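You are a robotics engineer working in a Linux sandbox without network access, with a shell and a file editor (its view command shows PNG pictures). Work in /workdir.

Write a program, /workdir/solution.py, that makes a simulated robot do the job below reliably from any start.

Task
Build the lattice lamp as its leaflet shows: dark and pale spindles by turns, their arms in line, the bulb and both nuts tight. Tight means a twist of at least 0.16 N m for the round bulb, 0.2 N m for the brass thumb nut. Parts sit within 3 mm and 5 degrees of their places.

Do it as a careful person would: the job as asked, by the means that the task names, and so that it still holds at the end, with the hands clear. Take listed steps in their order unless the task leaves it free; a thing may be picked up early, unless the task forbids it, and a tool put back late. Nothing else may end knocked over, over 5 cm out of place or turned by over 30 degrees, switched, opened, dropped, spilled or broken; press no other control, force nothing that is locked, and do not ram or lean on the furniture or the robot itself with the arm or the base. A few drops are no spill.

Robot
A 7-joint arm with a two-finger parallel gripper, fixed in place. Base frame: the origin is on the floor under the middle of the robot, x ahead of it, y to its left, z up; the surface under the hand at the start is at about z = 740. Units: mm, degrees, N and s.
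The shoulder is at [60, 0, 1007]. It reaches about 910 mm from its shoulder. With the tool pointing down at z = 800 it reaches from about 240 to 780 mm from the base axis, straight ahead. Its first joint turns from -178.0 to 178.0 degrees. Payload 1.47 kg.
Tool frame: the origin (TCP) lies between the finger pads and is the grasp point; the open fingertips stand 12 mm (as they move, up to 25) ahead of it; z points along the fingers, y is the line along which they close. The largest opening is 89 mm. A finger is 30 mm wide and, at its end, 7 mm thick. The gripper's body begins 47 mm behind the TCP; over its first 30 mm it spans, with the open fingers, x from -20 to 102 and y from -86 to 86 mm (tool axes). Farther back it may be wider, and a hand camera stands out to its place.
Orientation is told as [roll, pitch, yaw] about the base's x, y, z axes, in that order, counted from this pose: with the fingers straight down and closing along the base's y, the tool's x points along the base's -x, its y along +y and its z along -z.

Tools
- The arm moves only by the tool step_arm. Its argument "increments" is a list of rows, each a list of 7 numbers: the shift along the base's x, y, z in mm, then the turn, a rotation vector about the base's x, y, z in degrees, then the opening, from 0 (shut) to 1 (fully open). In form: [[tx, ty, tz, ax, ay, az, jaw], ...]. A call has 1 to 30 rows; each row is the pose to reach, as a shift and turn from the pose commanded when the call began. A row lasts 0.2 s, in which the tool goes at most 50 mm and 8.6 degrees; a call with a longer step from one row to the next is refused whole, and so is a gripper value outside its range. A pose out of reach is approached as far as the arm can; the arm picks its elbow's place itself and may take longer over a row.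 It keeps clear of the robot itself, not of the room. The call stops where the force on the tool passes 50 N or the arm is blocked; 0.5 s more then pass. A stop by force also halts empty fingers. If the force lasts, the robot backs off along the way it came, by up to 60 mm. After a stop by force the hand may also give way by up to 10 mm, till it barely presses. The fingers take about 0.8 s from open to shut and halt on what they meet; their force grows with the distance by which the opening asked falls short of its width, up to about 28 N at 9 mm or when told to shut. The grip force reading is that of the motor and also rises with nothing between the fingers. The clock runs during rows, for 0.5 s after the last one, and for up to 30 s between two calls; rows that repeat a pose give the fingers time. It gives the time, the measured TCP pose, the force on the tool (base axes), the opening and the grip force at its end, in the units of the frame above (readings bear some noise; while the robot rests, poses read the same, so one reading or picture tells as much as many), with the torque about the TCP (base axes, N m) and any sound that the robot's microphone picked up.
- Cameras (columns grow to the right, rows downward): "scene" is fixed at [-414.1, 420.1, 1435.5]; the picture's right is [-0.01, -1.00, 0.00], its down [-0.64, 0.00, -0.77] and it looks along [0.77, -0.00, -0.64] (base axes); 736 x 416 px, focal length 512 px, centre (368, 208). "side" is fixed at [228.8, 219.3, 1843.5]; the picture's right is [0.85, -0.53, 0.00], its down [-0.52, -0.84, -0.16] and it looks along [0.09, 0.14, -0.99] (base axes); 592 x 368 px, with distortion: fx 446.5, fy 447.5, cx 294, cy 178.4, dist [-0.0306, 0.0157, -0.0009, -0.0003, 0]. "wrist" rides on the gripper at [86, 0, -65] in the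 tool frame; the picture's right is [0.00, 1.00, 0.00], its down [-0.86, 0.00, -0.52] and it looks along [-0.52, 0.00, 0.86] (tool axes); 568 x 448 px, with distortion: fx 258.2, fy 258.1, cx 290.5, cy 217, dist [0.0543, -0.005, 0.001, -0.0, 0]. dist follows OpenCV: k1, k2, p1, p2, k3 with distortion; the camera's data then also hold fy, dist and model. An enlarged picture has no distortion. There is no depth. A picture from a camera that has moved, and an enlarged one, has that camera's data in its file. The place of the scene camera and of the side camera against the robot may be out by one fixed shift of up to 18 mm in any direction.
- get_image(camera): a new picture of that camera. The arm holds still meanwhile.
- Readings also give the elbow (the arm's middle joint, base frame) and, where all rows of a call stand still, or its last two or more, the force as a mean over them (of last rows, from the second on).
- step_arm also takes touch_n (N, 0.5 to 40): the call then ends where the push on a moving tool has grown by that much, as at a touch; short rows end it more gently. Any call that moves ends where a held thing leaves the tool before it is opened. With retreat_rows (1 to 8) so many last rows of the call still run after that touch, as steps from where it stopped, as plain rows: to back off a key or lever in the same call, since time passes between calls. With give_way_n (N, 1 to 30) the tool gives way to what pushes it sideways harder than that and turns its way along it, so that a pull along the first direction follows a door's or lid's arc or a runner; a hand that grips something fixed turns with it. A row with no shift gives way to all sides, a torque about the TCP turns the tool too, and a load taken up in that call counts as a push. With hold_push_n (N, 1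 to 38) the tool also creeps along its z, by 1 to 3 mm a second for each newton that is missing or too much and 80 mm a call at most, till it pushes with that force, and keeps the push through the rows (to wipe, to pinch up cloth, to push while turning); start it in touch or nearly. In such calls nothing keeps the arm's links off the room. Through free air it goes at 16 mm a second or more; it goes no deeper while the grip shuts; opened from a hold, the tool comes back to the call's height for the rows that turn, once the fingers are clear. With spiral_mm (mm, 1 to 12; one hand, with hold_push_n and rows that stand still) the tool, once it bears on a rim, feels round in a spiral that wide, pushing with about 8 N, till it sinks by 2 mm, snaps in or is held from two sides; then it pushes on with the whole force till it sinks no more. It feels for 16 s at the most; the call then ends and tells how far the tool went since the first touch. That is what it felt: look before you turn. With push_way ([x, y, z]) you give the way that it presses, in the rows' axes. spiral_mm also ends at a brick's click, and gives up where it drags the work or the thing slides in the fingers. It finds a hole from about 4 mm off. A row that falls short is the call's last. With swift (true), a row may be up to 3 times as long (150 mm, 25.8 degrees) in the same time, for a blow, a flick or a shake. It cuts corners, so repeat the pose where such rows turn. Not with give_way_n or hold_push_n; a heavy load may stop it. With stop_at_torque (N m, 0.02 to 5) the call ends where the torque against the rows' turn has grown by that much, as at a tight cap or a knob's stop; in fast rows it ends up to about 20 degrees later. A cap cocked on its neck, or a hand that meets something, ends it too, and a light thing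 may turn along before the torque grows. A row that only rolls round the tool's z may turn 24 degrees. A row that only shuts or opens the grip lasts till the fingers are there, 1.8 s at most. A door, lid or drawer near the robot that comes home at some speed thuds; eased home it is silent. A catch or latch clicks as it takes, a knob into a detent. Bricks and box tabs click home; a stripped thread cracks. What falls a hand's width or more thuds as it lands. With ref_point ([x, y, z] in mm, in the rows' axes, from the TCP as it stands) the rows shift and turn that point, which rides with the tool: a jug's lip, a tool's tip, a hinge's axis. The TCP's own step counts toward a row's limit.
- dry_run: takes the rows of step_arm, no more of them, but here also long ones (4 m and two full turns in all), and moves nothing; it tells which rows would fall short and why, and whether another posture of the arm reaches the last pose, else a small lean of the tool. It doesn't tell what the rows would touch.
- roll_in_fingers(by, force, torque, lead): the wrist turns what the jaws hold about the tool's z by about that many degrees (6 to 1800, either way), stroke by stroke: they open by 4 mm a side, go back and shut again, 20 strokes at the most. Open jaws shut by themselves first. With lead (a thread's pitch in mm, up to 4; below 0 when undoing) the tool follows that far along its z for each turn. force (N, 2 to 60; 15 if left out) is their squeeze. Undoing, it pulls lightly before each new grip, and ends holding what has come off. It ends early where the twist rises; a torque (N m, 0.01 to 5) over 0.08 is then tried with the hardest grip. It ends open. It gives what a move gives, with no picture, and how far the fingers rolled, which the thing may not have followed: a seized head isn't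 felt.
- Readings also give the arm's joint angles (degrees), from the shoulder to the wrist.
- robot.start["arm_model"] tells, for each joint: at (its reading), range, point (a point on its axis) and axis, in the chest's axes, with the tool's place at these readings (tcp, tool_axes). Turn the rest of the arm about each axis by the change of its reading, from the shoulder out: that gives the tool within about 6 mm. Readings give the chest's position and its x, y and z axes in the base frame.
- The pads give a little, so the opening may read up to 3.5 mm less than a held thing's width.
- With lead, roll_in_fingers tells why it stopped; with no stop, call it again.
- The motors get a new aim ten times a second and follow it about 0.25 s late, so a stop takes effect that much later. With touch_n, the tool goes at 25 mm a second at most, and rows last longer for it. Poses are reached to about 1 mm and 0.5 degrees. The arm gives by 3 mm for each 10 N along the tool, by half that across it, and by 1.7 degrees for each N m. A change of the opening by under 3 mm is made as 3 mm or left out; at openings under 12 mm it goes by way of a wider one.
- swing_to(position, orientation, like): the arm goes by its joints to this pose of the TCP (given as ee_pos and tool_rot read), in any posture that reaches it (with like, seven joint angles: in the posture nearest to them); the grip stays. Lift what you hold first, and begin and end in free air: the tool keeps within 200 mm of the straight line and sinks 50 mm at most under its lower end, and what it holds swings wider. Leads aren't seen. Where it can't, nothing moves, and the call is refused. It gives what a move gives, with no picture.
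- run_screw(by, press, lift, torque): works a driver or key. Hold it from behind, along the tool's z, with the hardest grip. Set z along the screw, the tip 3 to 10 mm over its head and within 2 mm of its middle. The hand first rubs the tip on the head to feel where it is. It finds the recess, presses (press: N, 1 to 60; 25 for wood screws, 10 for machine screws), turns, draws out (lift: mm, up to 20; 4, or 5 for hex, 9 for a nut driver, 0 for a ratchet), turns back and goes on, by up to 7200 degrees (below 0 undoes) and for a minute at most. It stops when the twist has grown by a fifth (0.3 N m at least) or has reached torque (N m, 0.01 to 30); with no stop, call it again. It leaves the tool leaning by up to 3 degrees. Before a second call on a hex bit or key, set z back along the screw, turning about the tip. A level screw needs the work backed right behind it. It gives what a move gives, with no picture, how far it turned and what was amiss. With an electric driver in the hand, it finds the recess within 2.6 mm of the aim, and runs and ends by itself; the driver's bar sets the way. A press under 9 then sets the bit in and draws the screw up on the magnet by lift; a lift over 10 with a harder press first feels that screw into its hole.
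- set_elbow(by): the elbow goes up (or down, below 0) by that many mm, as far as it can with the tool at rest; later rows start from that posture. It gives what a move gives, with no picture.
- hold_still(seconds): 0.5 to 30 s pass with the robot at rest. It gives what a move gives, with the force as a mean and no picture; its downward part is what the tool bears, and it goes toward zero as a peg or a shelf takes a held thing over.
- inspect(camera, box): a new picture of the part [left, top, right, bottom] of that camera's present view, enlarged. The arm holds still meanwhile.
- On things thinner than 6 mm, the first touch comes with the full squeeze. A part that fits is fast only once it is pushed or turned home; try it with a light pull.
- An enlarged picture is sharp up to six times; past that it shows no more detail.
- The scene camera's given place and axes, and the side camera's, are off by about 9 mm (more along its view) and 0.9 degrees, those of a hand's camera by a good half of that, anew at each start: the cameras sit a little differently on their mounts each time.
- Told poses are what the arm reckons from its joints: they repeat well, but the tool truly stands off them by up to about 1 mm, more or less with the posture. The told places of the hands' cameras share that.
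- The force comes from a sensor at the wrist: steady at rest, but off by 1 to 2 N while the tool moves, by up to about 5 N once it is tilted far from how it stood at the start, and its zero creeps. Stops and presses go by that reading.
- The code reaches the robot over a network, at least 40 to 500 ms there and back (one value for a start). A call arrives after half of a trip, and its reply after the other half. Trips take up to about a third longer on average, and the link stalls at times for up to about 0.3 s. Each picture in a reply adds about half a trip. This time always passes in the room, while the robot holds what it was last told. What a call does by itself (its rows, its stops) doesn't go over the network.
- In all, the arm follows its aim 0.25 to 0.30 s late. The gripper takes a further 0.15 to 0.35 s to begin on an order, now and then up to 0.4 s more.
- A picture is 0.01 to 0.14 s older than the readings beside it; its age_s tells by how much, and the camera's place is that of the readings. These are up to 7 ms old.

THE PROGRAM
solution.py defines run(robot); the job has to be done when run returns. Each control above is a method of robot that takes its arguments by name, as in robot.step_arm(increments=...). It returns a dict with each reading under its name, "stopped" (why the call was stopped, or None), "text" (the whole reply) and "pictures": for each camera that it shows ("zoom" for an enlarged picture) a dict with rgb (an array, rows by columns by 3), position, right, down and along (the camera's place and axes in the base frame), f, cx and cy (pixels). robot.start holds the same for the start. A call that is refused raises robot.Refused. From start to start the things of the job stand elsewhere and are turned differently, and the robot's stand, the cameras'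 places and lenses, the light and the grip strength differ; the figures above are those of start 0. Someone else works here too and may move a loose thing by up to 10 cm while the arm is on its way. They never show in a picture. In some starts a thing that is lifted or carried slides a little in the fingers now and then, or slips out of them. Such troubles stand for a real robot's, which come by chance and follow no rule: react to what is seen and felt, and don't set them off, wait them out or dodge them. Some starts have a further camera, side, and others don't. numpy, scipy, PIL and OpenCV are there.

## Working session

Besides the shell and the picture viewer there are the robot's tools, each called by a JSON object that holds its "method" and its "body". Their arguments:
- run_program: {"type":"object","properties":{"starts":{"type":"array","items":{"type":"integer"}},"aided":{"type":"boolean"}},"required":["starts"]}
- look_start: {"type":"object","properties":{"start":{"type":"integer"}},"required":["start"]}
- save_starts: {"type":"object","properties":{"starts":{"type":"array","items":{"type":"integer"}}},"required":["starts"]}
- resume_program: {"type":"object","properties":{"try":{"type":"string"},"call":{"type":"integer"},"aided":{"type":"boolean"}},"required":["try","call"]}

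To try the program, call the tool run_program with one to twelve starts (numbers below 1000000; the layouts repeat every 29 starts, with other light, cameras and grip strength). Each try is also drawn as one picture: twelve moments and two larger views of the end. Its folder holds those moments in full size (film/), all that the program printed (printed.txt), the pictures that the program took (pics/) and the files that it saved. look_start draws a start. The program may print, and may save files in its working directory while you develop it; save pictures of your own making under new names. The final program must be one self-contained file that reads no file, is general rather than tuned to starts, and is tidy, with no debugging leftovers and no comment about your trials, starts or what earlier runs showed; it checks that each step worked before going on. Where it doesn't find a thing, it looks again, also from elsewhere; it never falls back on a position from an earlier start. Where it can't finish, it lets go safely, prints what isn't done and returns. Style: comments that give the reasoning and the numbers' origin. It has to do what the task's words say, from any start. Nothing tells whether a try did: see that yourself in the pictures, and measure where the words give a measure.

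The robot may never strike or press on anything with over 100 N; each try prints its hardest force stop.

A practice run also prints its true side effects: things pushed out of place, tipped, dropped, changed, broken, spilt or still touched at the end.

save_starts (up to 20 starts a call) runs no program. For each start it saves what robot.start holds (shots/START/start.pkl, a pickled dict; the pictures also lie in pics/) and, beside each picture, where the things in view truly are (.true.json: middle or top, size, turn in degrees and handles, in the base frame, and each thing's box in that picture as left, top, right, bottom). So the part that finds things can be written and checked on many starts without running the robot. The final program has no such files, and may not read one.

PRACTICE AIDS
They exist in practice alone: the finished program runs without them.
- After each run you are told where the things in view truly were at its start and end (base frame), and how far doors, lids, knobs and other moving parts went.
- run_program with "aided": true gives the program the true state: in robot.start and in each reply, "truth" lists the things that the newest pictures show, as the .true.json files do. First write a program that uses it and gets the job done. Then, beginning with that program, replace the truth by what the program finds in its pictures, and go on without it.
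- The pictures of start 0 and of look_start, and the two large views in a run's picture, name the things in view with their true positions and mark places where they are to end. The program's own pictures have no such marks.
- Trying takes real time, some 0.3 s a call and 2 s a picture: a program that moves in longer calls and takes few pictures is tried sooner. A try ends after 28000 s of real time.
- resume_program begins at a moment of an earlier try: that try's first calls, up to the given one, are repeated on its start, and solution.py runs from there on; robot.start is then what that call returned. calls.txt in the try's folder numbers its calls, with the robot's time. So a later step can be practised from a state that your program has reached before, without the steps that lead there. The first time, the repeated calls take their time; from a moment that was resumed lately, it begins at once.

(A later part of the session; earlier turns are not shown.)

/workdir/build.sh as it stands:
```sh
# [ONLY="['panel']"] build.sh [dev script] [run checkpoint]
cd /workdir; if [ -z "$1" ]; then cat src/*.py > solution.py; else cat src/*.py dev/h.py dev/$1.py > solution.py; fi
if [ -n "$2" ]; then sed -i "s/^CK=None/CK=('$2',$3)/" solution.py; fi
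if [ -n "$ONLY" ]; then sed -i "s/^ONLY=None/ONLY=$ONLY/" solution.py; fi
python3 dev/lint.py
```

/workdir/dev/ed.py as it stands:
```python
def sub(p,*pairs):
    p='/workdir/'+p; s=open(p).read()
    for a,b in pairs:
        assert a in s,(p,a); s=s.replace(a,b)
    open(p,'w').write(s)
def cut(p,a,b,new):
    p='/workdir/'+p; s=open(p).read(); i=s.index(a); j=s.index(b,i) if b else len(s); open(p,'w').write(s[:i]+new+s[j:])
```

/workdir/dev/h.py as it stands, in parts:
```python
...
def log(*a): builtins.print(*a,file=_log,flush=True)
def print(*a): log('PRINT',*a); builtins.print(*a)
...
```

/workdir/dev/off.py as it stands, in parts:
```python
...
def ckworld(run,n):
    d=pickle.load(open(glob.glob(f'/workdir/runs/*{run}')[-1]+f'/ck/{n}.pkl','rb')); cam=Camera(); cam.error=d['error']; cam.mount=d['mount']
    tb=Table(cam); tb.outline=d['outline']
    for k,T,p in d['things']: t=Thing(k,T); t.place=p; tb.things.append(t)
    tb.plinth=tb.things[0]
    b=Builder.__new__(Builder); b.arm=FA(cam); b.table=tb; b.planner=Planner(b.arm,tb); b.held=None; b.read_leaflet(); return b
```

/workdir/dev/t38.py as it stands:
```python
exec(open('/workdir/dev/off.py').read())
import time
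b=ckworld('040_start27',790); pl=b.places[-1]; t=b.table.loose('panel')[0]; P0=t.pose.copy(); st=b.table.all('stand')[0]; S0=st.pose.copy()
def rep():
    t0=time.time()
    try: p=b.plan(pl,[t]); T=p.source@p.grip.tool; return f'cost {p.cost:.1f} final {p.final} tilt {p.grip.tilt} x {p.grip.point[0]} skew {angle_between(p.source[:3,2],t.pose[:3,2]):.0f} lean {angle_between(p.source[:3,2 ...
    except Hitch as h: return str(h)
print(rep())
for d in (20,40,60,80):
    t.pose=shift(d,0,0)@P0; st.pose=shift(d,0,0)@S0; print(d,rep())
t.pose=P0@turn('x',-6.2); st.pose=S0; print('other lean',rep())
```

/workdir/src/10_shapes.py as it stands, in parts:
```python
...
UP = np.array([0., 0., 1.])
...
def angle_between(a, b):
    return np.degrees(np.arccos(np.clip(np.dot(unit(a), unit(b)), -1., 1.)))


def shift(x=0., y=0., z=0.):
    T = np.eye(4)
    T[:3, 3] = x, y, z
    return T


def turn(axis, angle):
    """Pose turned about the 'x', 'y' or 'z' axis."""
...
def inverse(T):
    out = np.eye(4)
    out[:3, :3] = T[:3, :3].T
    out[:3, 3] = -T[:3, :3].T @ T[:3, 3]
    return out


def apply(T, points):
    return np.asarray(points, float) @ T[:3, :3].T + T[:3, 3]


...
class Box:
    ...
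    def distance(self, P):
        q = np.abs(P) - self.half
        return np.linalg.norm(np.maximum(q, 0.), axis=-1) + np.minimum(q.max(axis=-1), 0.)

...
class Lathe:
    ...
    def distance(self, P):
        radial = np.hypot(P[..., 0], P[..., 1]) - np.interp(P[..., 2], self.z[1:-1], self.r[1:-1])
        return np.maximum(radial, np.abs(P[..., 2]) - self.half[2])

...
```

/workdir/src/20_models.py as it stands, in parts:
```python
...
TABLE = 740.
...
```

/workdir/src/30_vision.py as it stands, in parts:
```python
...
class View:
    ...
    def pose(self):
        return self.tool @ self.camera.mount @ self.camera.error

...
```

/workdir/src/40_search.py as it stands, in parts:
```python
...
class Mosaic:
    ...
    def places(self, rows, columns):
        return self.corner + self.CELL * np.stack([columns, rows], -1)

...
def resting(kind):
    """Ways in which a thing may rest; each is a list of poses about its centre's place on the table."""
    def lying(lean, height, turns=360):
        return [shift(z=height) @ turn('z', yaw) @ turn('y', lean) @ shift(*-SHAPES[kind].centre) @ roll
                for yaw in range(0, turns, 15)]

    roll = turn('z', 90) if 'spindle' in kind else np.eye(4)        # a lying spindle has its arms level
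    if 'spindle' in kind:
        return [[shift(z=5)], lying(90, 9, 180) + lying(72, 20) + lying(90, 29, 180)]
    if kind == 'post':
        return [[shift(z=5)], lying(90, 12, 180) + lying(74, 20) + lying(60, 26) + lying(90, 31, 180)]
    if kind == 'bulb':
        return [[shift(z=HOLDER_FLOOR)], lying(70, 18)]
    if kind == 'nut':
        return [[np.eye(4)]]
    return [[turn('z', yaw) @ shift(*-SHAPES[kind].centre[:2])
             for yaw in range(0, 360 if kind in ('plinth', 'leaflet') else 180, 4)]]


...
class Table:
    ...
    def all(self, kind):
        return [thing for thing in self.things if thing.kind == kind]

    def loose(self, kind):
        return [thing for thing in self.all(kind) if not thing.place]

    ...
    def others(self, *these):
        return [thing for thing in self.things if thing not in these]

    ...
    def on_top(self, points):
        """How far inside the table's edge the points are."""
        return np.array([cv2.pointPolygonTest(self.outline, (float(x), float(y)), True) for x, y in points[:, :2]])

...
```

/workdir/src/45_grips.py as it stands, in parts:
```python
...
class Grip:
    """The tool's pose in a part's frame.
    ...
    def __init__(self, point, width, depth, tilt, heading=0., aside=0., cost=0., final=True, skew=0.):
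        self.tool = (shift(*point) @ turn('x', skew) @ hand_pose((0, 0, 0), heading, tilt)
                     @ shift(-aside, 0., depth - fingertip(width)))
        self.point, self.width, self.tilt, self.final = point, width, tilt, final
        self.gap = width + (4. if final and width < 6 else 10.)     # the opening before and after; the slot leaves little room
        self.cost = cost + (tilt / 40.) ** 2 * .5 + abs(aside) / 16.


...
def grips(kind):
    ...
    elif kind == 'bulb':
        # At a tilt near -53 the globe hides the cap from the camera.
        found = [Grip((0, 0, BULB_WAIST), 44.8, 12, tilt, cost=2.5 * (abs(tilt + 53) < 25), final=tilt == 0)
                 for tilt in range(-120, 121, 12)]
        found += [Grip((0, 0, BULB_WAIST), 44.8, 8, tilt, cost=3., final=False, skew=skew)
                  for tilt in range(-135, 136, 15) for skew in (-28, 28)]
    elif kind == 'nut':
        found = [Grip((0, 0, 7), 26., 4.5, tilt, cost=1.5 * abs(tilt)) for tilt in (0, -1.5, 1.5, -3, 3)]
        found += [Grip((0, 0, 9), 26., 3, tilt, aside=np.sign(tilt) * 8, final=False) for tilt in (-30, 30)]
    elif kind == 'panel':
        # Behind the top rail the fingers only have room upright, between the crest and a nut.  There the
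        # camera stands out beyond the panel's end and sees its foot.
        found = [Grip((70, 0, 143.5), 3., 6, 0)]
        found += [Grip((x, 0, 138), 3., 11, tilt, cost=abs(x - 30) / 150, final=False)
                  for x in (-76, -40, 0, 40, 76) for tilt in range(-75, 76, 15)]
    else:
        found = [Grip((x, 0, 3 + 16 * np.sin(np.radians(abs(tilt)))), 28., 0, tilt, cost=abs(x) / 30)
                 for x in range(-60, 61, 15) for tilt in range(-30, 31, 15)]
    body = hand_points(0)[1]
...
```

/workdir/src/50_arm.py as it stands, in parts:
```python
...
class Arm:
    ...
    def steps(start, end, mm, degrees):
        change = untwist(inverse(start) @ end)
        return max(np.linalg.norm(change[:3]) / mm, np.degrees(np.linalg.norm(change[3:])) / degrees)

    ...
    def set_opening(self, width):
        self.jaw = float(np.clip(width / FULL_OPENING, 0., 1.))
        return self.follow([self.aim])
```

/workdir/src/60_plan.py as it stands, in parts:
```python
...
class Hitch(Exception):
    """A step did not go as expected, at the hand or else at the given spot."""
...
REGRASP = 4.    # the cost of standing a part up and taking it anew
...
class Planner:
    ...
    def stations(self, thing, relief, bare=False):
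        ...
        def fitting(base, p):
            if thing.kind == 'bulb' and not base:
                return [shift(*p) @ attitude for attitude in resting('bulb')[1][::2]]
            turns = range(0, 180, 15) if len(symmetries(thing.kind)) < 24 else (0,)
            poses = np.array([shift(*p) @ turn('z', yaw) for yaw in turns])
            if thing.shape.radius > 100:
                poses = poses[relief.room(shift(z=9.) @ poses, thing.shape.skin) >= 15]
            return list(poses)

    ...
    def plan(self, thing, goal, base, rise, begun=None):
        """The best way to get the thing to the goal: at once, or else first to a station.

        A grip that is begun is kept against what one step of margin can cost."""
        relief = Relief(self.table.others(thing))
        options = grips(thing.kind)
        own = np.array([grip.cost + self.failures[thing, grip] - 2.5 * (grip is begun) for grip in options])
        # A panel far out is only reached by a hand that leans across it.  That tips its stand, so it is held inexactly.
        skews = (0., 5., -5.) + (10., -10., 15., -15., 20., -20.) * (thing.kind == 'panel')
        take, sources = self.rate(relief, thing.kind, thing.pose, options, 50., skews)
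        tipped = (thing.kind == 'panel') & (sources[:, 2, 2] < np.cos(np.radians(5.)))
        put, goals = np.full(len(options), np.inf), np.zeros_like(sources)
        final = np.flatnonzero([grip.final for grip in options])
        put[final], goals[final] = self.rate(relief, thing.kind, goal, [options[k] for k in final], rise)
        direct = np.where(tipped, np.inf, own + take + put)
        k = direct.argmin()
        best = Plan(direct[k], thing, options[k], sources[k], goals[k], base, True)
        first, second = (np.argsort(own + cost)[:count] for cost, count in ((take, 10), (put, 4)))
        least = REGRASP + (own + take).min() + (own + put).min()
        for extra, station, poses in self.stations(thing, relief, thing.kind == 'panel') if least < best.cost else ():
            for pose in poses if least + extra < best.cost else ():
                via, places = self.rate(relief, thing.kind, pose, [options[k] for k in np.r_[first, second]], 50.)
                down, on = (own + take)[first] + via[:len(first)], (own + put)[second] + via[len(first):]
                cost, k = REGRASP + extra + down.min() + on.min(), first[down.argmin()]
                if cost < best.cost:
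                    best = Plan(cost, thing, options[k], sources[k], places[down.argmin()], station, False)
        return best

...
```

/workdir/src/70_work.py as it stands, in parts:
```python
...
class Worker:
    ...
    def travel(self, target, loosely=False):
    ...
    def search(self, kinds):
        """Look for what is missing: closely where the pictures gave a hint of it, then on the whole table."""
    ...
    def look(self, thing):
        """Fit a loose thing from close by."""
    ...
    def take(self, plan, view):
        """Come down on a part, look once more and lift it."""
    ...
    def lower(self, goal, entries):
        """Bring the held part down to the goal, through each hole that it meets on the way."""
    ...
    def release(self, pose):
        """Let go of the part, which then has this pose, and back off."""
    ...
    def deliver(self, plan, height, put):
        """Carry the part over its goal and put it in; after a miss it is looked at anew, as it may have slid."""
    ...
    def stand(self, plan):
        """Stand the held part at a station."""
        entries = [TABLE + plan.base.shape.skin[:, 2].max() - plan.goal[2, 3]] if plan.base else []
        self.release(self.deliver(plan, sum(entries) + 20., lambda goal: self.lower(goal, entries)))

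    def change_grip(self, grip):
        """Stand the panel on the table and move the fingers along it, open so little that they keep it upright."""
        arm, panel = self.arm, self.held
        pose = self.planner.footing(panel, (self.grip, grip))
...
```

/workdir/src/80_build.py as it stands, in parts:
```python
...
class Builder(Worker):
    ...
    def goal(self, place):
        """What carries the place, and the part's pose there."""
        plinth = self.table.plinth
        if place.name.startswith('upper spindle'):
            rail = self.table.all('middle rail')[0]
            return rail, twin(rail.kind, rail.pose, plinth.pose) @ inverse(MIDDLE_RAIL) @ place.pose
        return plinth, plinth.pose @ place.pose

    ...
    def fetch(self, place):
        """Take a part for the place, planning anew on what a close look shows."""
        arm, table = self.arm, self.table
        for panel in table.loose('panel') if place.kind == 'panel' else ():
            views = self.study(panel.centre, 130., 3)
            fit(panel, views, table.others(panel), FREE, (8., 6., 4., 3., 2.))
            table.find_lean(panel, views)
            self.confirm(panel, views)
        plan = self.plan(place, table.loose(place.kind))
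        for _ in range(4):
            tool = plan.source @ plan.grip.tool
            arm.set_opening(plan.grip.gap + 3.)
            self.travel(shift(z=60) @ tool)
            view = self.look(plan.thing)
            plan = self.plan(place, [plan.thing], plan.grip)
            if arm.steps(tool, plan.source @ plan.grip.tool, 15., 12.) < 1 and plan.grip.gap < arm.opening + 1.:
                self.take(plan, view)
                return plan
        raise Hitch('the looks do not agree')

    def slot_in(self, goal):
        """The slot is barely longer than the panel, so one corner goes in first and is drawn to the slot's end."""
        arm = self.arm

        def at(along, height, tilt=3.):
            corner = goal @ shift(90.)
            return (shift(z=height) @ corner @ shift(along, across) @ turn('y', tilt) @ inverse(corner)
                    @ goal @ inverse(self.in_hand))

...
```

```bash
cd /workdir && cat > /tmp/e4.py <<'EOF'
exec(open('dev/ed.py').read())
sub('src/45_grips.py',
('''        self.gap = width + (4. if final and width < 6 else 10.)     # the opening before and after; the slot leaves little room
''','''        # The opening before and after.  The panel has little room in its slot, and needs more where the hand leans across it.
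        self.gap = width + (10. if width > 6 else 4. if final else 16.)
'''))
sub('src/60_plan.py',
('''        skews = (0., 5., -5.) + (10., -10., 15., -15., 20., -20.) * (thing.kind == 'panel')
''','''        skews = np.arange(-30., 31., 5.) if thing.kind == 'panel' else (0., 5., -5.)
'''))
cut('src/80_build.py','''        plan = self.plan(place, table.loose(place.kind))
        for _ in range(4):''','    def slot_in(self, goal):','''        plan = self.plan(place, table.loose(place.kind))
        for last in (False, False, True):
            tool, centre = plan.source @ plan.grip.tool, plan.thing.centre
            arm.set_opening(max(grip.gap for grip in grips(place.kind)) + 3.)
            self.travel(shift(z=60) @ tool)
            view = self.look(plan.thing)
            if last:        # two poses may take turns at being a little better
                plan = plan._replace(source=shift(*plan.thing.centre - centre) @ plan.source)
            else:
                plan = self.plan(place, [plan.thing], plan.grip)
            if arm.steps(tool, plan.source @ plan.grip.tool, 15., 12.) < 1:
                self.take(plan, view)
                return plan
        raise Hitch('the looks do not agree')

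''')
EOF
python3 /tmp/e4.py; python3 dev/t38.py; grep -n "def centre\|centre" src/10_shapes.py | head; ONLY="['panel']" bash build.sh x6 040_start27 790
```

```text
cost 12.8 final False tilt 0 x 70 skew 15 lean 12 tool [759. 224. 914.] span 636 0.1s
20 cost 15.2 final False tilt 0 x 70 skew 20 lean 17 tool [778. 224. 914.] span 631 0.1s
40 cost 16.3 final False tilt 15 x 40 skew 20 lean 17 tool [810. 200. 903.] span 645 0.1s
60 cost 18.3 final False tilt 0 x 70 skew 25 lean 22 tool [816. 223. 913.] span 646 0.1s
80 cost 20.7 final False tilt 0 x 70 skew 30 lean 27 tool [835. 222. 912.] span 643 0.1s
other lean cost 7.7 final False tilt 45 x 0 skew 0 lean 3 tool [773. 164. 900.] span 645 0.1s
186:        self.centre, self.radius = self.ends.mean(axis=(0, 1)), 50.
201:        self.centre = (self.skin.min(axis=0) + self.skin.max(axis=0)) / 2
202:        self.radius = np.linalg.norm(self.skin - self.centre, axis=1).max()
```

{"method": "resume_program", "body": {"try": "040_start27", "call": 790}}

```text
start 27: the program ran to its end; ended at 1929 s after 132 calls; force stops 0; side effects: none; picture: runs/041_start27/film.png
truly, at the start (base frame, mm): weighted lamp plinth middle [528.0, 267.0, 845.0], turned 45.0 degrees; dark spindle middle [310.0, 622.0, 780.0], turned -22.0 degrees; dark spindle middle [401.0, 593.0, 780.0], turned -75.0 degrees; dark spindle middle [443.0, 544.0, 780.0], turned -22.0 degrees; dark spindle middle [444.0, 433.0, 791.0], turned -46.0 degrees; dark spindle middle [477.0, 399.0, 791.0], turned -46.0 degrees; pale spindle middle [650.0, 52.0, 791.0], turned -42.0 degrees; pale spindle middle [685.0, 20.0, 791.0], turned -42.0 degrees; pale spindle middle [721.0, -13.0, 791.0], turned -42.0 degrees; pale spindle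 middle [756.0, -45.0, 791.0], turned -42.0 degrees; pale spindle middle [791.0, -77.0, 791.0], turned -42.0 degrees; bored post middle [368.0, 283.0, 771.0], turned -84.0 degrees; bored post middle [504.0, 490.0, 771.0], turned -82.0 degrees; bored post middle [215.0, 542.0, 751.0], turned -130.0 degrees; bored post middle [294.0, 247.0, 771.0], turned -66.0 degrees; middle rail middle [167.0, 363.0, 750.0], turned -7.0 degrees
truly, at the end (base frame, mm): weighted lamp plinth middle [528.0, 268.0, 845.0], turned 45.0 degrees; dark spindle middle [557.0, 238.0, 813.0], turned -135.0 degrees; dark spindle middle [506.0, 187.0, 813.0], turned 45.0 degrees; dark spindle middle [583.0, 263.0, 895.0], turned 45.0 degrees; dark spindle middle [609.0, 289.0, 813.0], turned 44.0 degrees; dark spindle middle [532.0, 213.0, 895.0], turned 45.0 degrees; pale spindle middle [609.0, 289.0, 895.0], turned 45.0 degrees; pale spindle middle [583.0, 263.0, 813.0], turned -135.0 degrees; pale spindle middle [532.0, 212.0, 813.0], turned 45.0 degrees; pale spindle middle [507.0, 187.0, 895.0], turned -136.0 degrees; pale spindle middle [558.0, 238.0, 895.0], turned 45.0 degrees; bored post middle [484.0, 165.0, 813.0], turned -87.0 degrees; bored post middle [484.0, 165.0, 895.0], turned -82.0 degrees; bored post middle [631.0, 310.0, 895.0], turned -179.0 degrees; bored post middle [631.0, 310.0, 813.0], turned -7.0 degrees; middle rail middle [558.0, 238.0, 854.0], turned -135.0 degrees
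undone []
```

```bash
cd /workdir; L=runs/041_start27/log.txt; sed -n '/confirm panel/,$p' $L | cut -c1-170 | head -64; grep "sight\|judge" $L; ls runs/041_start27/v/*s.jpg
```

```text
confirm panel 0.75/958 [783.7, 159.0, 752.0, 3.1, -0.2, 114.1]
plan panel cost 13.2 tilt 0 final False take [759.2, 223.9, 913.6, 168.1, -0.2, 114.1] put [620.1, 114.5, 902.0, -180.0, 0.0, -120.0] 0.1s
  #820 1x[0,0,0,0,0,0,0.2] -> [741.8,66.7,1035.4] F[-1.1,-0.2,0.8] T[0.03,-0.16,-0.02] w21.6  
  #821 20x[16.3,119.6,-47.3,-35.8,-8.6,144.1,0.2] -> [758.1,186.7,987.7] F[-1,-0.4,0.6] T[0.06,-0.18,-0.02] w21.6 j[6,46,17,52,-12,71,-50] 
  #822 6x[0.8,37.5,-14.3,-8.6,-2.6,43.8,0.2] -> [758.9,223.6,973.4] F[-1.2,-0.6,0.8] T[0.09,-0.2,-0.01] w21.6  
look 824 panel 0.85/277 [0.0, 0.0, -0.0, 0.1, -0.1, 0.0] 
plan panel cost 7.8 tilt 0 final False take [758.8, 223.7, 913.7, 168.0, -0.2, 114.1] put [147.0, 592.7, 902.0, -180.0, 0.0, 105.0] 0.1s
  #825 1x[-0.3,0,-9.9,0,-0.1,0,0.2] -> [758.1,223.4,964.9] F[-1.2,-0.6,0.9] T[0.09,-0.19,-0.01] w21.6  
  #826 10x[0,0,-50,0,0,0,0.2]{'touch_n': 6.0} -> [758.6,223.6,913.2] F[-0.8,-0.8,0.9] T[0.11,-0.14,0] w21.6 j[6,52,23,55,-18,64,-89] 
  #829 13x[-34.3,-15.5,-2.9,-0,-0,0,0.2] -> [724.7,208.3,910.2] F[-0.9,-0.3,0.7] T[0.09,-0.17,-0.01] w21.6 j[-1,42,26,74,-19,56,-87] 
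  #830 1x[0,0,0,0,0,0,0] -> [724.7,208.2,910.4] F[-0.7,-0.7,1.3] T[0.11,-0.16,0.01] w2.8  
  #832 4x[0,0,20,0,0,0,0]{'touch_n': 12.0} -> [724.6,208.5,931] F[-1.1,-0.8,0.5] T[0.14,-0.17,-0.01] w2.8  
  #833 3x[0,0,30,0,0,0,0] -> [724.1,208.6,960.4] F[-1.1,-0.9,0.5] T[0.16,-0.16,-0.01] w2.8  
take 828 0.84/523 [-0.3, -0.1, 0.0, -0.0, 0.1, 0.0]  w 2.8
  #834 6x[-34.8,-10.5,181,0.1,0.1,-0,0] -> [689.5,198.4,1141.7] F[-1.1,-0.7,0.5] T[0.12,-0.16,-0.01] w2.8  
  #835 19x[-543.1,391.7,0,-4.3,11.2,-9,0] -> [147.2,590,1141] F[-0.8,-0.6,0.1] T[0.13,-0.15,0] w2.8 j[71,38,27,36,-17,108,-17] 
  #836 7x[0.4,3,-215,0,0,0,0] -> [147.2,592.5,927] F[-1,-0.5,0.6] T[0.11,-0.17,0] w2.8  
  #837 1x[0,0,0.5,0,0,0,0] -> [146.9,592.9,927.2] F[-1,-0.7,0.2] T[0.14,-0.2,-0.02] w2.8  
  #838 5x[0,0,-21.5,0,0,0,0]{'touch_n': 8.0} -> [147.3,592.9,905] F[-0.9,-0.6,0.1] T[0.13,-0.18,-0.01] w2.8  
  #839 4x[0,0,-6,0,0,0,0]{'touch_n': 9.0} -> [147.2,592.8,899.9] F[-1.2,-0.6,0] T[0.13,-0.22,-0.01] w2.8  
  #840 2x[0,0,-2.5,0,0,0,0]{'touch_n': 9.0} -> [147,592.9,898.9] F[-0.8,-1.2,2.3] T[0.07,-0.17,-0.01] w2.8  
lowered [-0.0, 0.3, -2.6] calls 4
  #841 1x[0,0,0,0,0,0,0.1] -> [147.1,592.7,897.2] F[-1.1,-0.4,0.3] T[0.08,-0.2,-0.02] w6.8  
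  #842 1x[-0.1,0.3,-0,-0.1,-0,-0,0.1] -> [147,592.8,897.2] F[-0.9,-0.4,0.1] T[0.07,-0.18,-0.01] w6.8  
  #843 1x[0,0,5,0,0,0,0.1] -> [146.9,592.6,902.4] F[-1.1,-0.8,0.3] T[0.13,-0.22,-0.02] w6.8  
  #845 1x[0,0,0,0,0,0,0] -> [146.9,592.7,902.1] F[-1.2,-0.5,-0.1] T[0.12,-0.22,-0.01] w2.8  
  #847 4x[0,0,30,0,0,0,0] -> [147.4,593,932.3] F[-1,-0.6,-0.1] T[0.12,-0.18,-0.01] w2.8  
  #848 set_elbow{'by': 200} -> [147.5,593,932.2] F[-1,-0.6,0.1] T[0.12,-0.19,-0.02] w2.8  
  #849 4x[0,0,109.9,0,0,0,0] -> [146.5,592.8,1041.7] F[-1.5,-0.5,0.2] T[0.12,-0.26,-0.01] w2.8  
  #850 13x[434,-280.2,0,-0.8,-3,-60.3,0] -> [580.3,312.9,1042.1] F[-1.2,0.1,0.2] T[0.04,-0.23,-0.02] w2.8 j[33,27,-1,69,-2,83,-13] 
  #851 2x[0,0,-57.6,-0,0,-0,0] -> [580.8,312.7,985.1] F[-1.1,-0.5,0.9] T[0.1,-0.21,-0.01] w2.8  
  #852 1x[0,0,-28.8,-0,0,-0,0]{'touch_n': 10.0} -> [580.9,312.9,955.8] F[-1.3,-0.3,0.2] T[0.09,-0.24,-0.01] w2.8  
along panel 854 0.80/204 change in panel axes [1.3, 0.0, -0.6, -0.0, -0.5, -0.0]
refit plinth 0.63/430 [-0.2, -0.4, 0.0, -0.0, 0.0, 0.1]
  #855 2x[1.1,0.8,-8.8,-2.4,2.5,-0.1,0] -> [581.7,313.3,947.1] F[-1.1,-0.3,0.1] T[0.07,-0.23,0] w2.8  
  #857 10x[0.3,0.1,-13.6,-0.1,0,-0.1,0]{'touch_n': 4.0} -> [582.2,313.3,933.6] F[-0.9,-0.3,-0.3] T[0.07,-0.21,-0.01] w2.8 j[35,31,-4,80,-2,72,-13] 
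  #859 3x[2.2,2.3,-0,-0.1,0,-0.1,0]{'touch_n': 4.0} -> [584.5,316,933.2] F[-1.1,-0.5,0] T[0.08,-0.25,0] w2.8  
  #861 1x[0.9,0.8,0.1,-0.1,0,-0.1,0]{'touch_n': 4.0} -> [585.5,317,933.2] F[-1.3,-0.2,-0.3] T[0.16,-0.2,0.01] w2.8  
  #863 1x[0.8,0.8,0,0.1,0.1,0.1,0]{'touch_n': 4.0} -> [586.3,317.9,933.3] F[-1,-0.5,-0.2] T[0.11,-0.2,-0.01] w2.8  
  #865 1x[0.8,0.7,-0,0.1,0.1,0.1,0]{'touch_n': 4.0} -> [587.5,317.9,933.3] F[-0.8,-0.7,0] T[0.06,-0.22,0] w2.8  
  #867 1x[0.7,1,0.1,-0.1,-0.1,-0.1,0]{'touch_n': 4.0} -> [588,319.3,933.3] F[-0.5,-1,-0.4] T[0.07,-0.22,-0.01] w2.8  
  #869 1x[0.8,0.8,0.1,-0.1,-0.2,-0.1,0]{'touch_n': 4.0} -> [588.5,320.4,932.9] F[-1.6,-0.5,0.3] T[0.06,-0.12,-0.01] w2.8  
  #871 1x[0.9,0.8,0.2,0.1,0,-0.1,0]{'touch_n': 4.0} -> [589.1,319.9,933.7] F[-1.7,-1.2,-0.4] T[-0.08,-0.07,-0.01] w2.8  
  #873 7x[-6.5,-6.4,-2.4,2.2,-2.2,0.3,0]{'touch_n': 4.0} -> [582.8,314.3,932] F[-1.3,-0.7,0.3] T[-0.01,-0.11,-0.02] w2.8  
  #875 1x[0,0,0,0,0,-0,0.1] -> [583.1,314.2,931.3] F[-1.1,-0.2,0.4] T[0.04,-0.2,-0.01] w8.0  
  #876 3x[0,0,15,0,0,-0,0.1] -> [582.9,314.5,946.5] F[-1.1,-0.4,0.3] T[0.08,-0.22,-0.01] w8.0  
  #877 3x[0,0,35,0,0,-0,0.1] -> [583,314.5,981.5] F[-1.2,-0.7,0.3] T[0.12,-0.21,0] w8.0  
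  #878 1x[0,0,0,0,0,-0,0.7] -> [583,314.6,981.4] F[-1,-0.6,0.5] T[0.11,-0.2,0] w64.0  
  #879 3x[0.1,0.5,96.3,0,-0,-0.1,0.7] -> [583.3,314.4,1077.3] F[-1,-0.5,0.2] T[0.08,-0.2,-0.01] w64.0  
  #880 1x[16.8,-20.7,0,2.4,1.8,0.1,0.7] -> [600.1,294.1,1077.4] F[-1.1,-0.6,0.4] T[0.1,-0.2,-0.01] w64.0  
  #881 3x[0,0,-80,-0,0,-0,0.7] -> [600.1,294.8,999] F[-1.3,-0.6,0.8] T[0.1,-0.24,-0.02] w64.0  
  #882 12x[0,0,-56,-0,0,-0,0.7]{'touch_n': 4.0} -> [600,294.8,941.4] F[-0.8,-0.4,0.5] T[0.08,-0.17,-0.01] w64.0 j[30,30,-2,80,1,70,-17] 
sight panel [0.5, -0.1, 0.4, -3.7, 0.2, -0.2]
  #886 5x[-0.1,-0.3,-14,0,0,0,0.7]{'touch_n': 3.0} -> [600.1,294.5,927.6] F[-0.8,-0.5,0.4] T[0.09,-0.17,-0.01] w64.0  
  #887 21x[7.3,-7.4,0,-0,0,-0,0.7] -> [607.1,286.5,927.7] F[-1.3,-0.5,0.4] T[0.08,-0.23,-0.01] w64.0 j[29,31,-2,81,1,68,-18] 
  #888 4x[-7.3,7.4,14,-0,0,-0,0.7]{'touch_n': 4.0} -> [600,293.8,941.5] F[-1.1,-0.1,0.4] T[0.02,-0.21,-0.02] w64.0  
sight panel [-3.2, 1.5, -2.8, 3.7, 0.5, -0.3]
  #892 5x[17.2,-17.4,-4,0,0,0,0.7]{'touch_n': 4.0} -> [617.2,276.3,937.7] F[-0.8,-0.3,0.3] T[0.05,-0.16,-0.02] w64.0  
  #893 15x[0,0,-9,-0,0,-0,0.7]{'touch_n': 3.0} -> [617.6,276.2,933.9] F[-1.4,-0.4,1.4] T[0.08,-0.18,-0.02] w64.0 j[30,32,-5,79,2,70,-20] stopped in row 11: TOUCH; the com
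  #894 1x[0,0,-0.6,0,0,0,0.7] -> [617.6,276.2,933.8] F[-1,-0.5,2] T[0.11,-0.14,0] w64.0  
  #895 11x[-7.5,7.5,-0,0,0,0,0.7] -> [609.1,284.8,934.1] F[-0.7,-0.2,3.1] T[0.16,-0.13,-0.07] w64.0 j[31,31,-4,80,2,69,-19] 
  #896 6x[0,0,5,0,0,0,0.7] -> [609.3,283.8,938.1] F[-1,-0.1,0.3] T[0.03,-0.19,-0.01] w64.0  
  #897 3x[-10.4,10.2,3.4,0,-0.1,-0.1,0.7]{'touch_n': 4.0} -> [599.1,294.5,941.7] F[-0.9,-0.3,0.4] T[0.07,-0.19,-0.01] w64.0  
sight panel [-0.1, 0.1, 0.4, -3.5, 0.3, -0.1]
sight panel [0.5, -0.1, 0.4, -3.7, 0.2, -0.2]
sight panel [-3.2, 1.5, -2.8, 3.7, 0.5, -0.3]
sight panel [-0.1, 0.1, 0.4, -3.5, 0.3, -0.1]
sight panel [-4.8, 1.1, -1.4, 0.2, 1.1, 0.1]
sight panel [0.4, -0.3, 0.3, 0.0, -0.0, -0.0]
judge 920 panel True 0.79/618 [0.5, -0.0, 0.3, 0.0, -0.0, -0.0] 
runs/041_start27/v/922s.jpg
```

View /workdir/runs/041_start27/film.png

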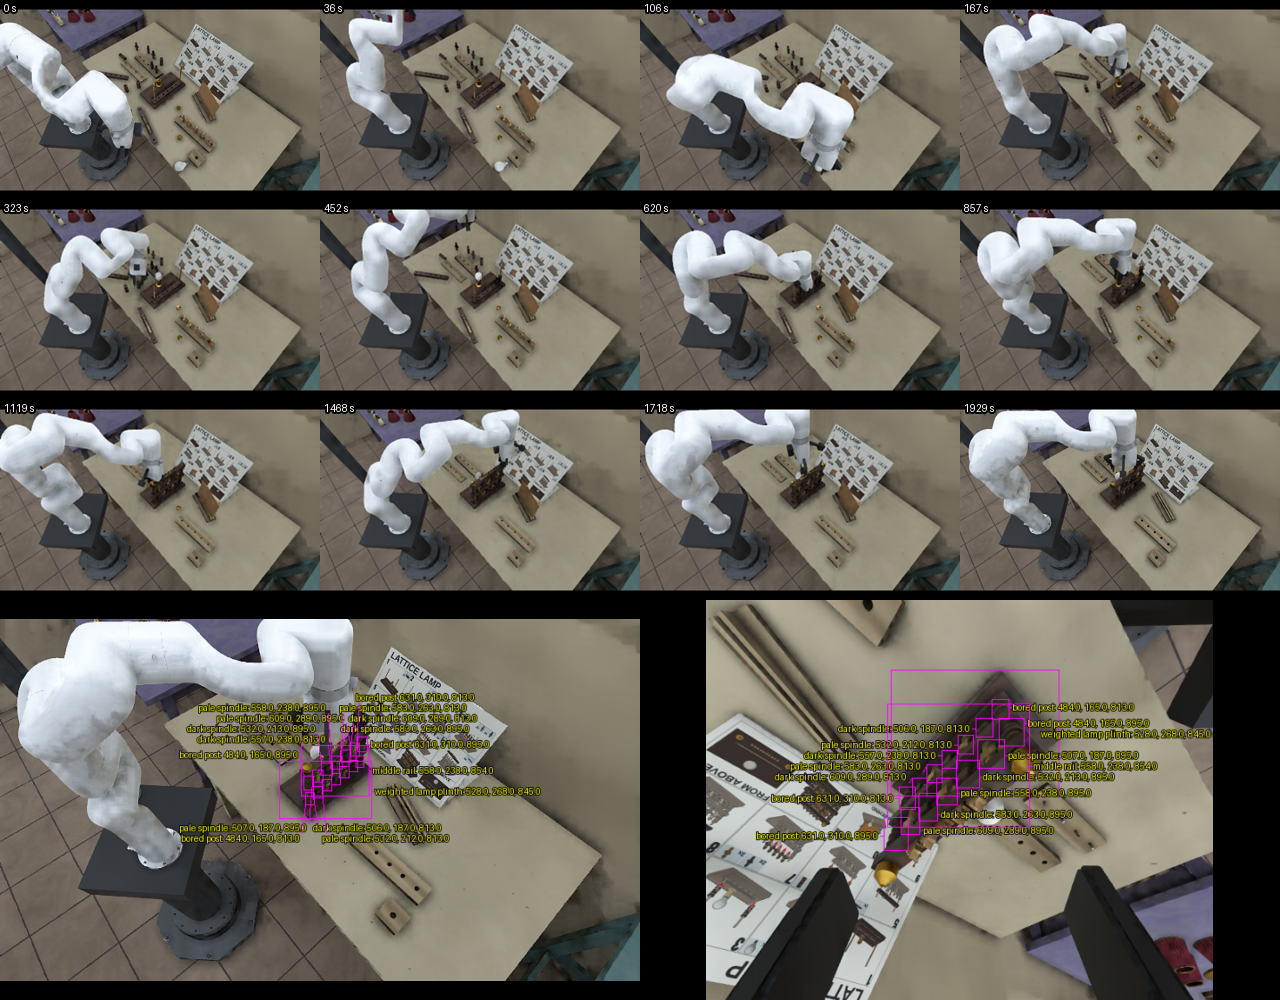

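```bash
cd /workdir; nproc; cat > dev/t39.py <<'EOF'
# Monte Carlo: a loose part is moved by up to 100 mm just before its turn; is there a plan?
exec(open('/workdir/dev/off.py').read())
import re,os,sys,multiprocessing as mp
best={}
for d in sorted(glob.glob('/workdir/runs/0[234]*_start*')):
    s=int(d.split('start')[1])
    if not os.path.exists(d+'/log.txt'): continue
    m=re.search(r'CHECKPOINT (\d+) BUILD bulb',open(d+'/log.txt').read())
    if m and int(d.split('/')[-1][:3]) not in (34,36): best[s%29]=(d.split('/')[-1],int(m[1]))
def one(l):
    rng=np.random.default_rng(l); b=ckworld(*best[l]); tb=b.table; out=[]; n=0
    for p in b.places:
        L=tb.loose(p.kind)
        try: plan=b.plan(p,L)
        except Hitch as h: out.append(f'{l} {p.name} UNMOVED {h}'); 
        else:
            t=plan.thing; P0=t.pose.copy()
            group=[t]+[o for o in tb.things if o.kind=={'panel':'stand'}.get(t.kind)]; G0=[o.pose.copy() for o in group]
            free=abs(t.pose[2,3]-TABLE)<3 or t.lean>60 or t.kind=='panel'
            for k in range(4*free):
                for _ in range(60):
                    a=rng.uniform(0,360); D=shift(*t.centre)@turn('z',a)@shift(rng.uniform(30,100))@turn('z',-a+rng.uniform(-20,20))@shift(*-t.centre)
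                    for o,T in zip(group,G0): o.pose=D@T
                    S=np.vstack([apply(o.pose,o.shape.skin) for o in group])
                    ok=tb.on_top(S[::20]).min()>10 and all(o.shape.distance(apply(inverse(o.pose),S)).min()>10 for o in tb.others(*group)) and np.hypot(*(t.centre[:2]-[60,0]))<870
                    if ok: break
                    for o,T in zip(group,G0): o.pose=T
                if not ok: continue
                n+=1
                try: b.plan(p,[t])
                except Hitch as h:
                    d=sorted((o.shape.distance(apply(inverse(o.pose),S)).min().round(),o.kind) for o in tb.others(*group))[:2]
                    out.append(f'{l} {p.name} of {len(L)} r{np.hypot(*(t.centre[:2]-[60,0])):.0f} lean{t.lean:.0f} near {[(int(a),k) for a,k in d]}')
                for o,T in zip(group,G0): o.pose=T
        t=plan.thing if plan.thing.kind==p.kind and not plan.thing.place else L[0]
        t.pose=b.goal(p)[1]; t.place=p.name
    return n,out
if __name__=='__main__':
    print(sorted(best))
    with mp.Pool(4) as pool: R=pool.map(one,sorted(best))
    print(sum(r[0] for r in R),'trials'); print('\n'.join(sum((r[1] for r in R),[])))
EOF
OMP_NUM_THREADS=1 OPENBLAS_NUM_THREADS=1 timeout 560 python3 dev/t39.py
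```

```text
2
[0, 1, 2, 3, 4, 5, 6, 7, 8, 9, 10, 11, 12, 13, 14, 15, 16, 17, 19, 20, 21, 22, 23, 24, 25, 26, 27, 28]
1547 trials
0 lower right post of 3 r796 lean0 near [(21, 'leaflet'), (89, 'dark spindle')]
0 upper spindle 2 of 2 r811 lean0 near [(10, 'dark spindle'), (75, 'rack')]
3 right nut of 1 r411 lean0 near [(10, 'plinth'), (32, 'post')]
4 top rail of 1 r375 lean0 near [(12, 'plinth'), (33, 'post')]
6 upper spindle 4 of 2 r832 lean0 near [(29, 'leaflet'), (84, 'dark spindle')]
6 right nut of 1 r437 lean0 near [(14, 'plinth'), (43, 'dark spindle')]
20 upper spindle 3 of 1 r865 lean0 near [(52, 'stand'), (62, 'panel')]
27 right nut of 1 r528 lean0 near [(13, 'plinth'), (41, 'pale spindle')]
```

```bash
cd /workdir && for r in 022_start10 029_start8 031_start12 034_start13 036_start40 036_start45 038_start24; do grep -n "PRINT.*slipped" runs/$r/log.txt | cut -d: -f1 | while read n; do echo "== $r"; sed -n "$((n-4)),$((n))p" runs/$r/log.txt | grep -v "^take\|^PRINT" | sed 's/ F\[.*\] T\[[^]]*\]//; s/ j\[[^]]*\]//' | cut -c1-170; done; done; cat dev/x15.py
```

```text
== 022_start10
  #552 3x[0,0,30,0,0,0,0] -> [379.2,673.7,842.8] w18.0  
  #553 5x[-12.7,-27.6,141.1,-0.1,0.1,0,0] -> [366.6,646.5,984.9] w18.0  
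  #554 12x[156.8,-361.5,0,-0,-0.2,-89.3,0] -> [482.9,499.8,985.4] w0.0 stopped in row 6: the held thing left the tool; the commanded pose is now the measured one
== 029_start8
  #332 3x[0,0,30,0,0,0,0] -> [318.3,539.9,859.1] w17.9  
  #333 3x[0.4,-0.2,100.8,0.1,0.1,-0,0] -> [318,539.9,959.4] w17.5  
  #334 13x[241.7,-402.9,0,0.3,0.1,3,0] -> [346.6,519.1,958.9] w0.0 stopped in row 1: the held thing left the tool; the commanded pose is now the measured one
== 031_start12
  #346 11x[0,0,-50,0,0,0,0.5]{'touch_n': 6.0} -> [318.2,290.6,771.8] w40.7 
  #349 1x[0,0,0,0,0,0,0] -> [318.2,290.8,772] w27.9  
  #351 5x[0,0,20,0,0,0,0]{'touch_n': 12.0} -> [318.2,290.6,791.2] w0.0  stopped in row 5: the held thing left the tool; the commanded pose is now the measured one
== 031_start12
  #400 4x[0,0,20,0,0,0,0]{'touch_n': 12.0} -> [318.1,290.4,791.3] w27.9  
  #401 3x[0,0,30,0,0,0,0] -> [317.6,290.2,821.2] w27.9  
  #402 8x[21.2,23.5,328.9,15,-0.5,0,0] -> [338.8,314.4,1150.5] w0.0  stopped in row 8: the held thing left the tool; the commanded pose is now the measured one
== 031_start12
  #688 1x[0,0,0,0,0,0,0] -> [485,-567.9,794.7] w18.1  
  #690 5x[0,0,20,0,0,0,0]{'touch_n': 12.0} -> [484.9,-567.7,814.8] w18.1  
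  #691 2x[0,0,30,0,0,0,0] -> [484.8,-567.5,845] w0.0  stopped in row 2: the held thing left the tool; the commanded pose is now the measured one
== 034_start13
  #662 4x[0,0,20,0,0,0,0]{'touch_n': 12.0} -> [236.7,740.1,814] w17.9  
  #663 2x[0,0,30,0,0,0,0] -> [236.3,739.6,843.7] w17.9  
  #664 5x[-3.2,-12.1,141.6,-0.1,0.1,-0,0] -> [233.1,728.3,986.1] w0.0  stopped in row 5: the held thing left the tool; the commanded pose is now the measured one
== 036_start40
  #736 10x[0,0,-50,0,0,0,0.5]{'touch_n': 6.0} -> [402.2,182.1,768.2] w41.2 
  #739 1x[0,0,0,0,0,0,0] -> [402.1,182,768.2] w27.9  
  #741 5x[0,0,20,0,0,0,0]{'touch_n': 12.0} -> [401.6,181.9,788.1] w9.9  stopped in row 5: the held thing left the tool; the commanded pose is now the measured one
== 036_start45
  #420 2x[0,0,30,0,0,0,0] -> [415.6,234.6,822.4] w24.0  
  #421 2x[-0.2,-0.1,50.5,-0.1,-0.1,0.1,0] -> [415.7,234.1,872.7] w24.0  
  #422 28x[45.2,-475.4,143.9,62.3,-71.9,56.6,0] -> [488.3,98,885.8] w0.0 stopped in row 9: the held thing left the tool; the commanded pose is now the measured one
== 038_start24
  #114 3x[0,0,30,0,0,0,0] -> [170.9,526.9,853.1] w24.1  
  #115 2x[-0.6,-0.2,38,-0.1,0,-0,0] -> [170.4,527.4,891.9] w24.1  
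  #116 27x[290.3,-339,124.5,0.2,0.2,33.7,0] -> [311.6,438.8,893.1] w0.0 stopped in row 10: the held thing left the tool; the commanded pose is now the measured one
# full run with injected trouble: wrong beliefs about three things, and spindles built in turned
CK=None
ONLY=None
PATIENCE=4
def run(robot):
    w=begin(robot,CK)
    rng=np.random.default_rng(int(abs(w.start0['ee_pos'][0])*10))
    try:
        if not CK:
            w.survey(); tb=w.table; done=set()
            for k in rng.permutation(len(tb.things)):
                t=tb.things[k]
                if t.kind not in PARTS or t.kind in done or len(done)>2: continue
                if any(np.linalg.norm((o.centre-t.centre)[:2])<o.shape.radius and o.kind in('rack','pegs','holder') for o in tb.things): continue
                group=[t]+(tb.all('stand') if t.kind=='panel' else []); rel=Relief(tb.others(*group))
                for _ in range(40):
                    a=rng.uniform(0,6.28); S=shift(*rng.uniform(40,100)*np.array([np.cos(a),np.sin(a)]))
                    if all(rel.room([shift(z=9)@S@g.pose],g.shape.skin)[0]>=8 for g in group) and tb.on_top(apply(S,t.centre)[None])[0]>40 and np.linalg.norm((apply(S,t.centre)-w.arm.shoulder)[:2])<760:
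                        for g in group: g.pose=S@g.pose
                        done.add(t.kind); log('PRINT belief moved',t.kind,S[:2,3].round(),t.centre.round()); break
        w.read_leaflet()
        old=w.line_up_arms; todo=[True]
        def spoil(spindle,aside,depth):
            arm=w.arm; arm.set_opening(0.)
            options=[(side[:3,1],side@hand_pose((aside,8.75,40.),90.*np.sign(tilt),tilt)@shift(16.*np.sign(tilt),0,2.-fingertip(0.))) for side in (spindle.pose,spindle.pose@turn('z',180.)) for tilt in (28.,33.,40.,50.,60.,-40.,-50.,-60.)]
            k=w.planner.easiest([shift(*16.*way)@pose for way,pose in options],2.,[p for _,p in options])
            if k is None: log('PRINT no room to spoil',spindle.place); return
            outward,tool=options[k]
            w.travel(shift(*16.*outward)@tool); w.press(shift(*-depth*outward)@tool,.7,5.); arm.glide(shift(*16.*outward)@tool,3.); log('PRINT spoiled',spindle.place,aside,depth)
        def line():
            if todo:
                todo.clear(); checkpoint(w,'LINE'); S=[t for t in w.table.things if 'spindle' in t.kind and t.place[-1] in '234']
                for k,depth in zip(rng.permutation(len(S)),(2.,7.)): spoil(S[k],rng.choice([-13.,13.]),depth)
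            old()
        w.line_up_arms=line
        w.build(); checkpoint(w,'end'); w.empty_hand()
    except Exception as e:
        log('FAIL',repr(e),[f'{f.name}:{f.lineno}' for f in traceback.extract_tb(e.__traceback__) if f.name!='new']); checkpoint(w,'fail')
        side(w,w.arm.pose[:3,3],70)
    print('undone',[p.name for p in w.undone()],[t.place for t in w.askew])
    side(w,w.table.plinth.centre,140)
```

```bash
cd /workdir && cat > /tmp/e5.py <<'EOF'
exec(open('dev/ed.py').read())
sub('src/40_search.py',
('''        return [[np.eye(4)]]
''','''        return [[np.eye(4)], lying(90, 13) + lying(132, 10.5)]
'''))
sub('src/45_grips.py',
('''final=False) for tilt in (-30, 30)]
''','''final=False) for tilt in (-30, 30)]
        found += [Grip((0, 0, 9), 26., 3, side * tilt, final=False) for tilt in (66, 72, 114, 120) for side in (1, -1)]
'''))
sub('src/60_plan.py',
('''            turns = range(0, 180, 15) if len''','''            if thing.kind == 'nut' and thing.lean > 45:
                # The fingers can't turn a lying nut upright on the table; within 50 degrees of that it falls onto its foot.
                lean = 36. if thing.lean < 110 else 85.
                return [shift(*p + 13. * np.sin(np.radians(lean)) * UP) @ turn('z', yaw) @ turn('y', lean)
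                        for yaw in range(0, 360, 30)]
            turns = range(0, 180, 15) if len'''),
('''                cost, k = REGRASP + extra + down.min() + on.min(), first[down.argmin()]
''','''                onward = (own + put).min() if thing.kind == 'nut' and thing.lean > 45 else on.min()
                cost, k = REGRASP + extra + down.min() + onward, first[down.argmin()]
'''))
sub('src/70_work.py',
('''        self.release(self.deliver(plan, sum(entries) + 20., lambda goal: self.lower(goal, entries)))
''','''        self.release(self.deliver(plan, sum(entries) + 20., lambda goal: self.lower(goal, entries)))
        if plan.thing.kind == 'nut' and plan.thing.lean > 20:
            self.table.things.remove(plan.thing)
            raise Hitch('the nut was tipped up and is looked for anew')
'''))
EOF
python3 /tmp/e5.py; cat > dev/t40.py <<'EOF'
exec(open('/workdir/dev/off.py').read())
import time
b=ckworld('040_start60',684); pl=b.places[-2]; t=b.table.loose('nut')[0]; c=t.centre.copy()
for A in resting('nut')[1][::4]:
  for xy in (c[:2],(560,-380),(250,380)):
    t.pose=shift(*xy,TABLE)@A; t0=time.time()
    try: p=b.plan(pl,[t]); T=p.source@p.grip.tool; G=p.goal@p.grip.tool; print(f'lean {t.lean:.0f} cost {p.cost:.1f} tilt {p.grip.tilt} take {angle_between(T[:3,2],-UP):.0f} put {angle_between(G[:3,2],-UP):.0f} lean {angle_between(p.goal[:3,2],UP):.0f} {time.time()-t0:.1f}s',end=' | ')
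    except Hitch as h: print(f'lean {t.lean:.0f}',h,end=' | ')
  print()
EOF
python3 dev/t40.py; ls dev; sed -n 1,25p dev/t10.py 2>/dev/null | cut -c1-200
```

```text
lean 90 cost 6.3 tilt -66 take 24 put 30 lean 36 0.5s | lean 90 no grip has room | lean 90 cost 6.3 tilt 66 take 24 put 30 lean 36 0.4s | 
lean 90 cost 6.8 tilt 66 take 24 put 30 lean 36 0.4s | lean 90 no grip has room | lean 90 cost 6.3 tilt -66 take 24 put 30 lean 36 0.5s | 
lean 90 cost 8.8 tilt -72 take 18 put 36 lean 36 0.5s | lean 90 no grip has room | lean 90 cost 6.3 tilt -66 take 24 put 30 lean 36 0.4s | 
lean 90 cost 7.5 tilt -66 take 24 put 30 lean 36 0.5s | lean 90 no grip has room | lean 90 cost 6.7 tilt 66 take 24 put 30 lean 36 0.5s | 
lean 90 cost 6.3 tilt 66 take 24 put 30 lean 36 0.5s | lean 90 no grip has room | lean 90 cost 7.7 tilt 72 take 18 put 36 lean 36 0.4s | 
lean 90 cost 6.4 tilt -66 take 24 put 30 lean 36 0.5s | lean 90 no grip has room | lean 90 cost 6.7 tilt 66 take 24 put 30 lean 36 0.4s | 
lean 132 cost 9.3 tilt -114 take 18 put 29 lean 85 0.3s | lean 132 no grip has room | lean 132 cost 9.3 tilt 114 take 18 put 29 lean 85 0.3s | 
lean 132 cost 9.8 tilt 114 take 18 put 29 lean 85 0.3s | lean 132 no grip has room | lean 132 cost 9.3 tilt -114 take 18 put 29 lean 85 0.3s | 
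lean 132 cost 10.5 tilt -120 take 17 put 35 lean 85 0.3s | lean 132 no grip has room | lean 132 cost 9.3 tilt -114 take 18 put 29 lean 85 0.3s | 
lean 132 cost 10.3 tilt -114 take 18 put 29 lean 85 0.3s | lean 132 no grip has room | lean 132 cost 9.7 tilt 114 take 18 put 29 lean 85 0.3s | 
lean 132 cost 9.3 tilt 114 take 18 put 29 lean 85 0.3s | lean 132 cost 14.5 tilt -114 take 18 put 29 lean 85 0.3s | lean 132 cost 10.0 tilt 114 take 18 put 29 lean 85 0.3s | 
lean 132 cost 9.4 tilt -114 take 18 put 29 lean 85 0.3s | lean 132 no grip has room | lean 132 cost 9.7 tilt 114 take 18 put 29 lean 85 0.3s | 
arms.pkl
base.py
cal1.pkl
cal10.pkl
cal13.pkl
cal14.pkl
cal17.pkl
cal18.pkl
cal19.pkl
cal2.pkl
cal4.pkl
cal8.pkl
cam0.pkl
dv.py
e1.py
e2.py
e3.py
e4.py
ed.py
h.py
jt.py
lint.py
m1.py
m10.py
m11.py
m12.py
m13.py
m14.py
m15.py
m16.py
m17.py
m18.py
m19.py
m2.py
m20.py
m21.py
m22.py
m23.py
m3.py
m30.py
m31.py
m4.py
m5.py
m6.py
m7.py
m8.py
m9.py
mont.py
off.py
rect.py
res.py
run11.sh
run7.sh
sh.py
t1.py
t10.py
t11.py
t12.py
t13.py
t14.py
t15.py
t16.py
t17.py
t18.py
t19.py
t2.py
t20.py
t21.py
t22.py
t23.py
t24.py
t25.py
t26.py
t27.py
t28.py
t29.py
t3.py
t30.py
t31.py
t32.py
t33.py
t34.py
t35.py
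t36.py
t37.py
t38.py
t39.py
t4.py
t40.py
t5.py
t6.py
t7.py
t8.py
t9.py
ty.py
ty2.py
world1.pkl
world10.pkl
world13.pkl
world14.pkl
world17.pkl
world18.pkl
world19.pkl
world2.pkl
world4.pkl
world8.pkl
x1.py
x10.py
x11.py
x12.py
x13.py
x14.py
x15.py
x16.py
x2.py
x3.py
x4.py
x5.py
x6.py
x7.py
x8.py
x9.py
exec(open('/workdir/dev/dv.py').read())
sh=np.array([60,0])
for s in list(range(20))+[29,30,31,32,33]:
    tr=truth(s); st=pickle.load(open(f'shots/{s}/start.pkl','rb')); sc=st['pictures']['scene']; e=np.array(sc['position']); a=np.array(sc['along']); p=e+a*(740-e[2])/a[2]
    c=np.array(tr[0]['centre']); az=[wrap(bearing(np.array(q['centre'][:2])-sh)-bearing(p[:2]-sh)) for q in tr]
    print(s,p.round(),c, 'az',round(bearing(p[:2]-sh)),round(bearing(c[:2]-sh)),round(min(az)),round(max(az)),'shoulder',(np.array(st['chest position'])+st['arm_model']['point'][0]).round(), list(st['
```

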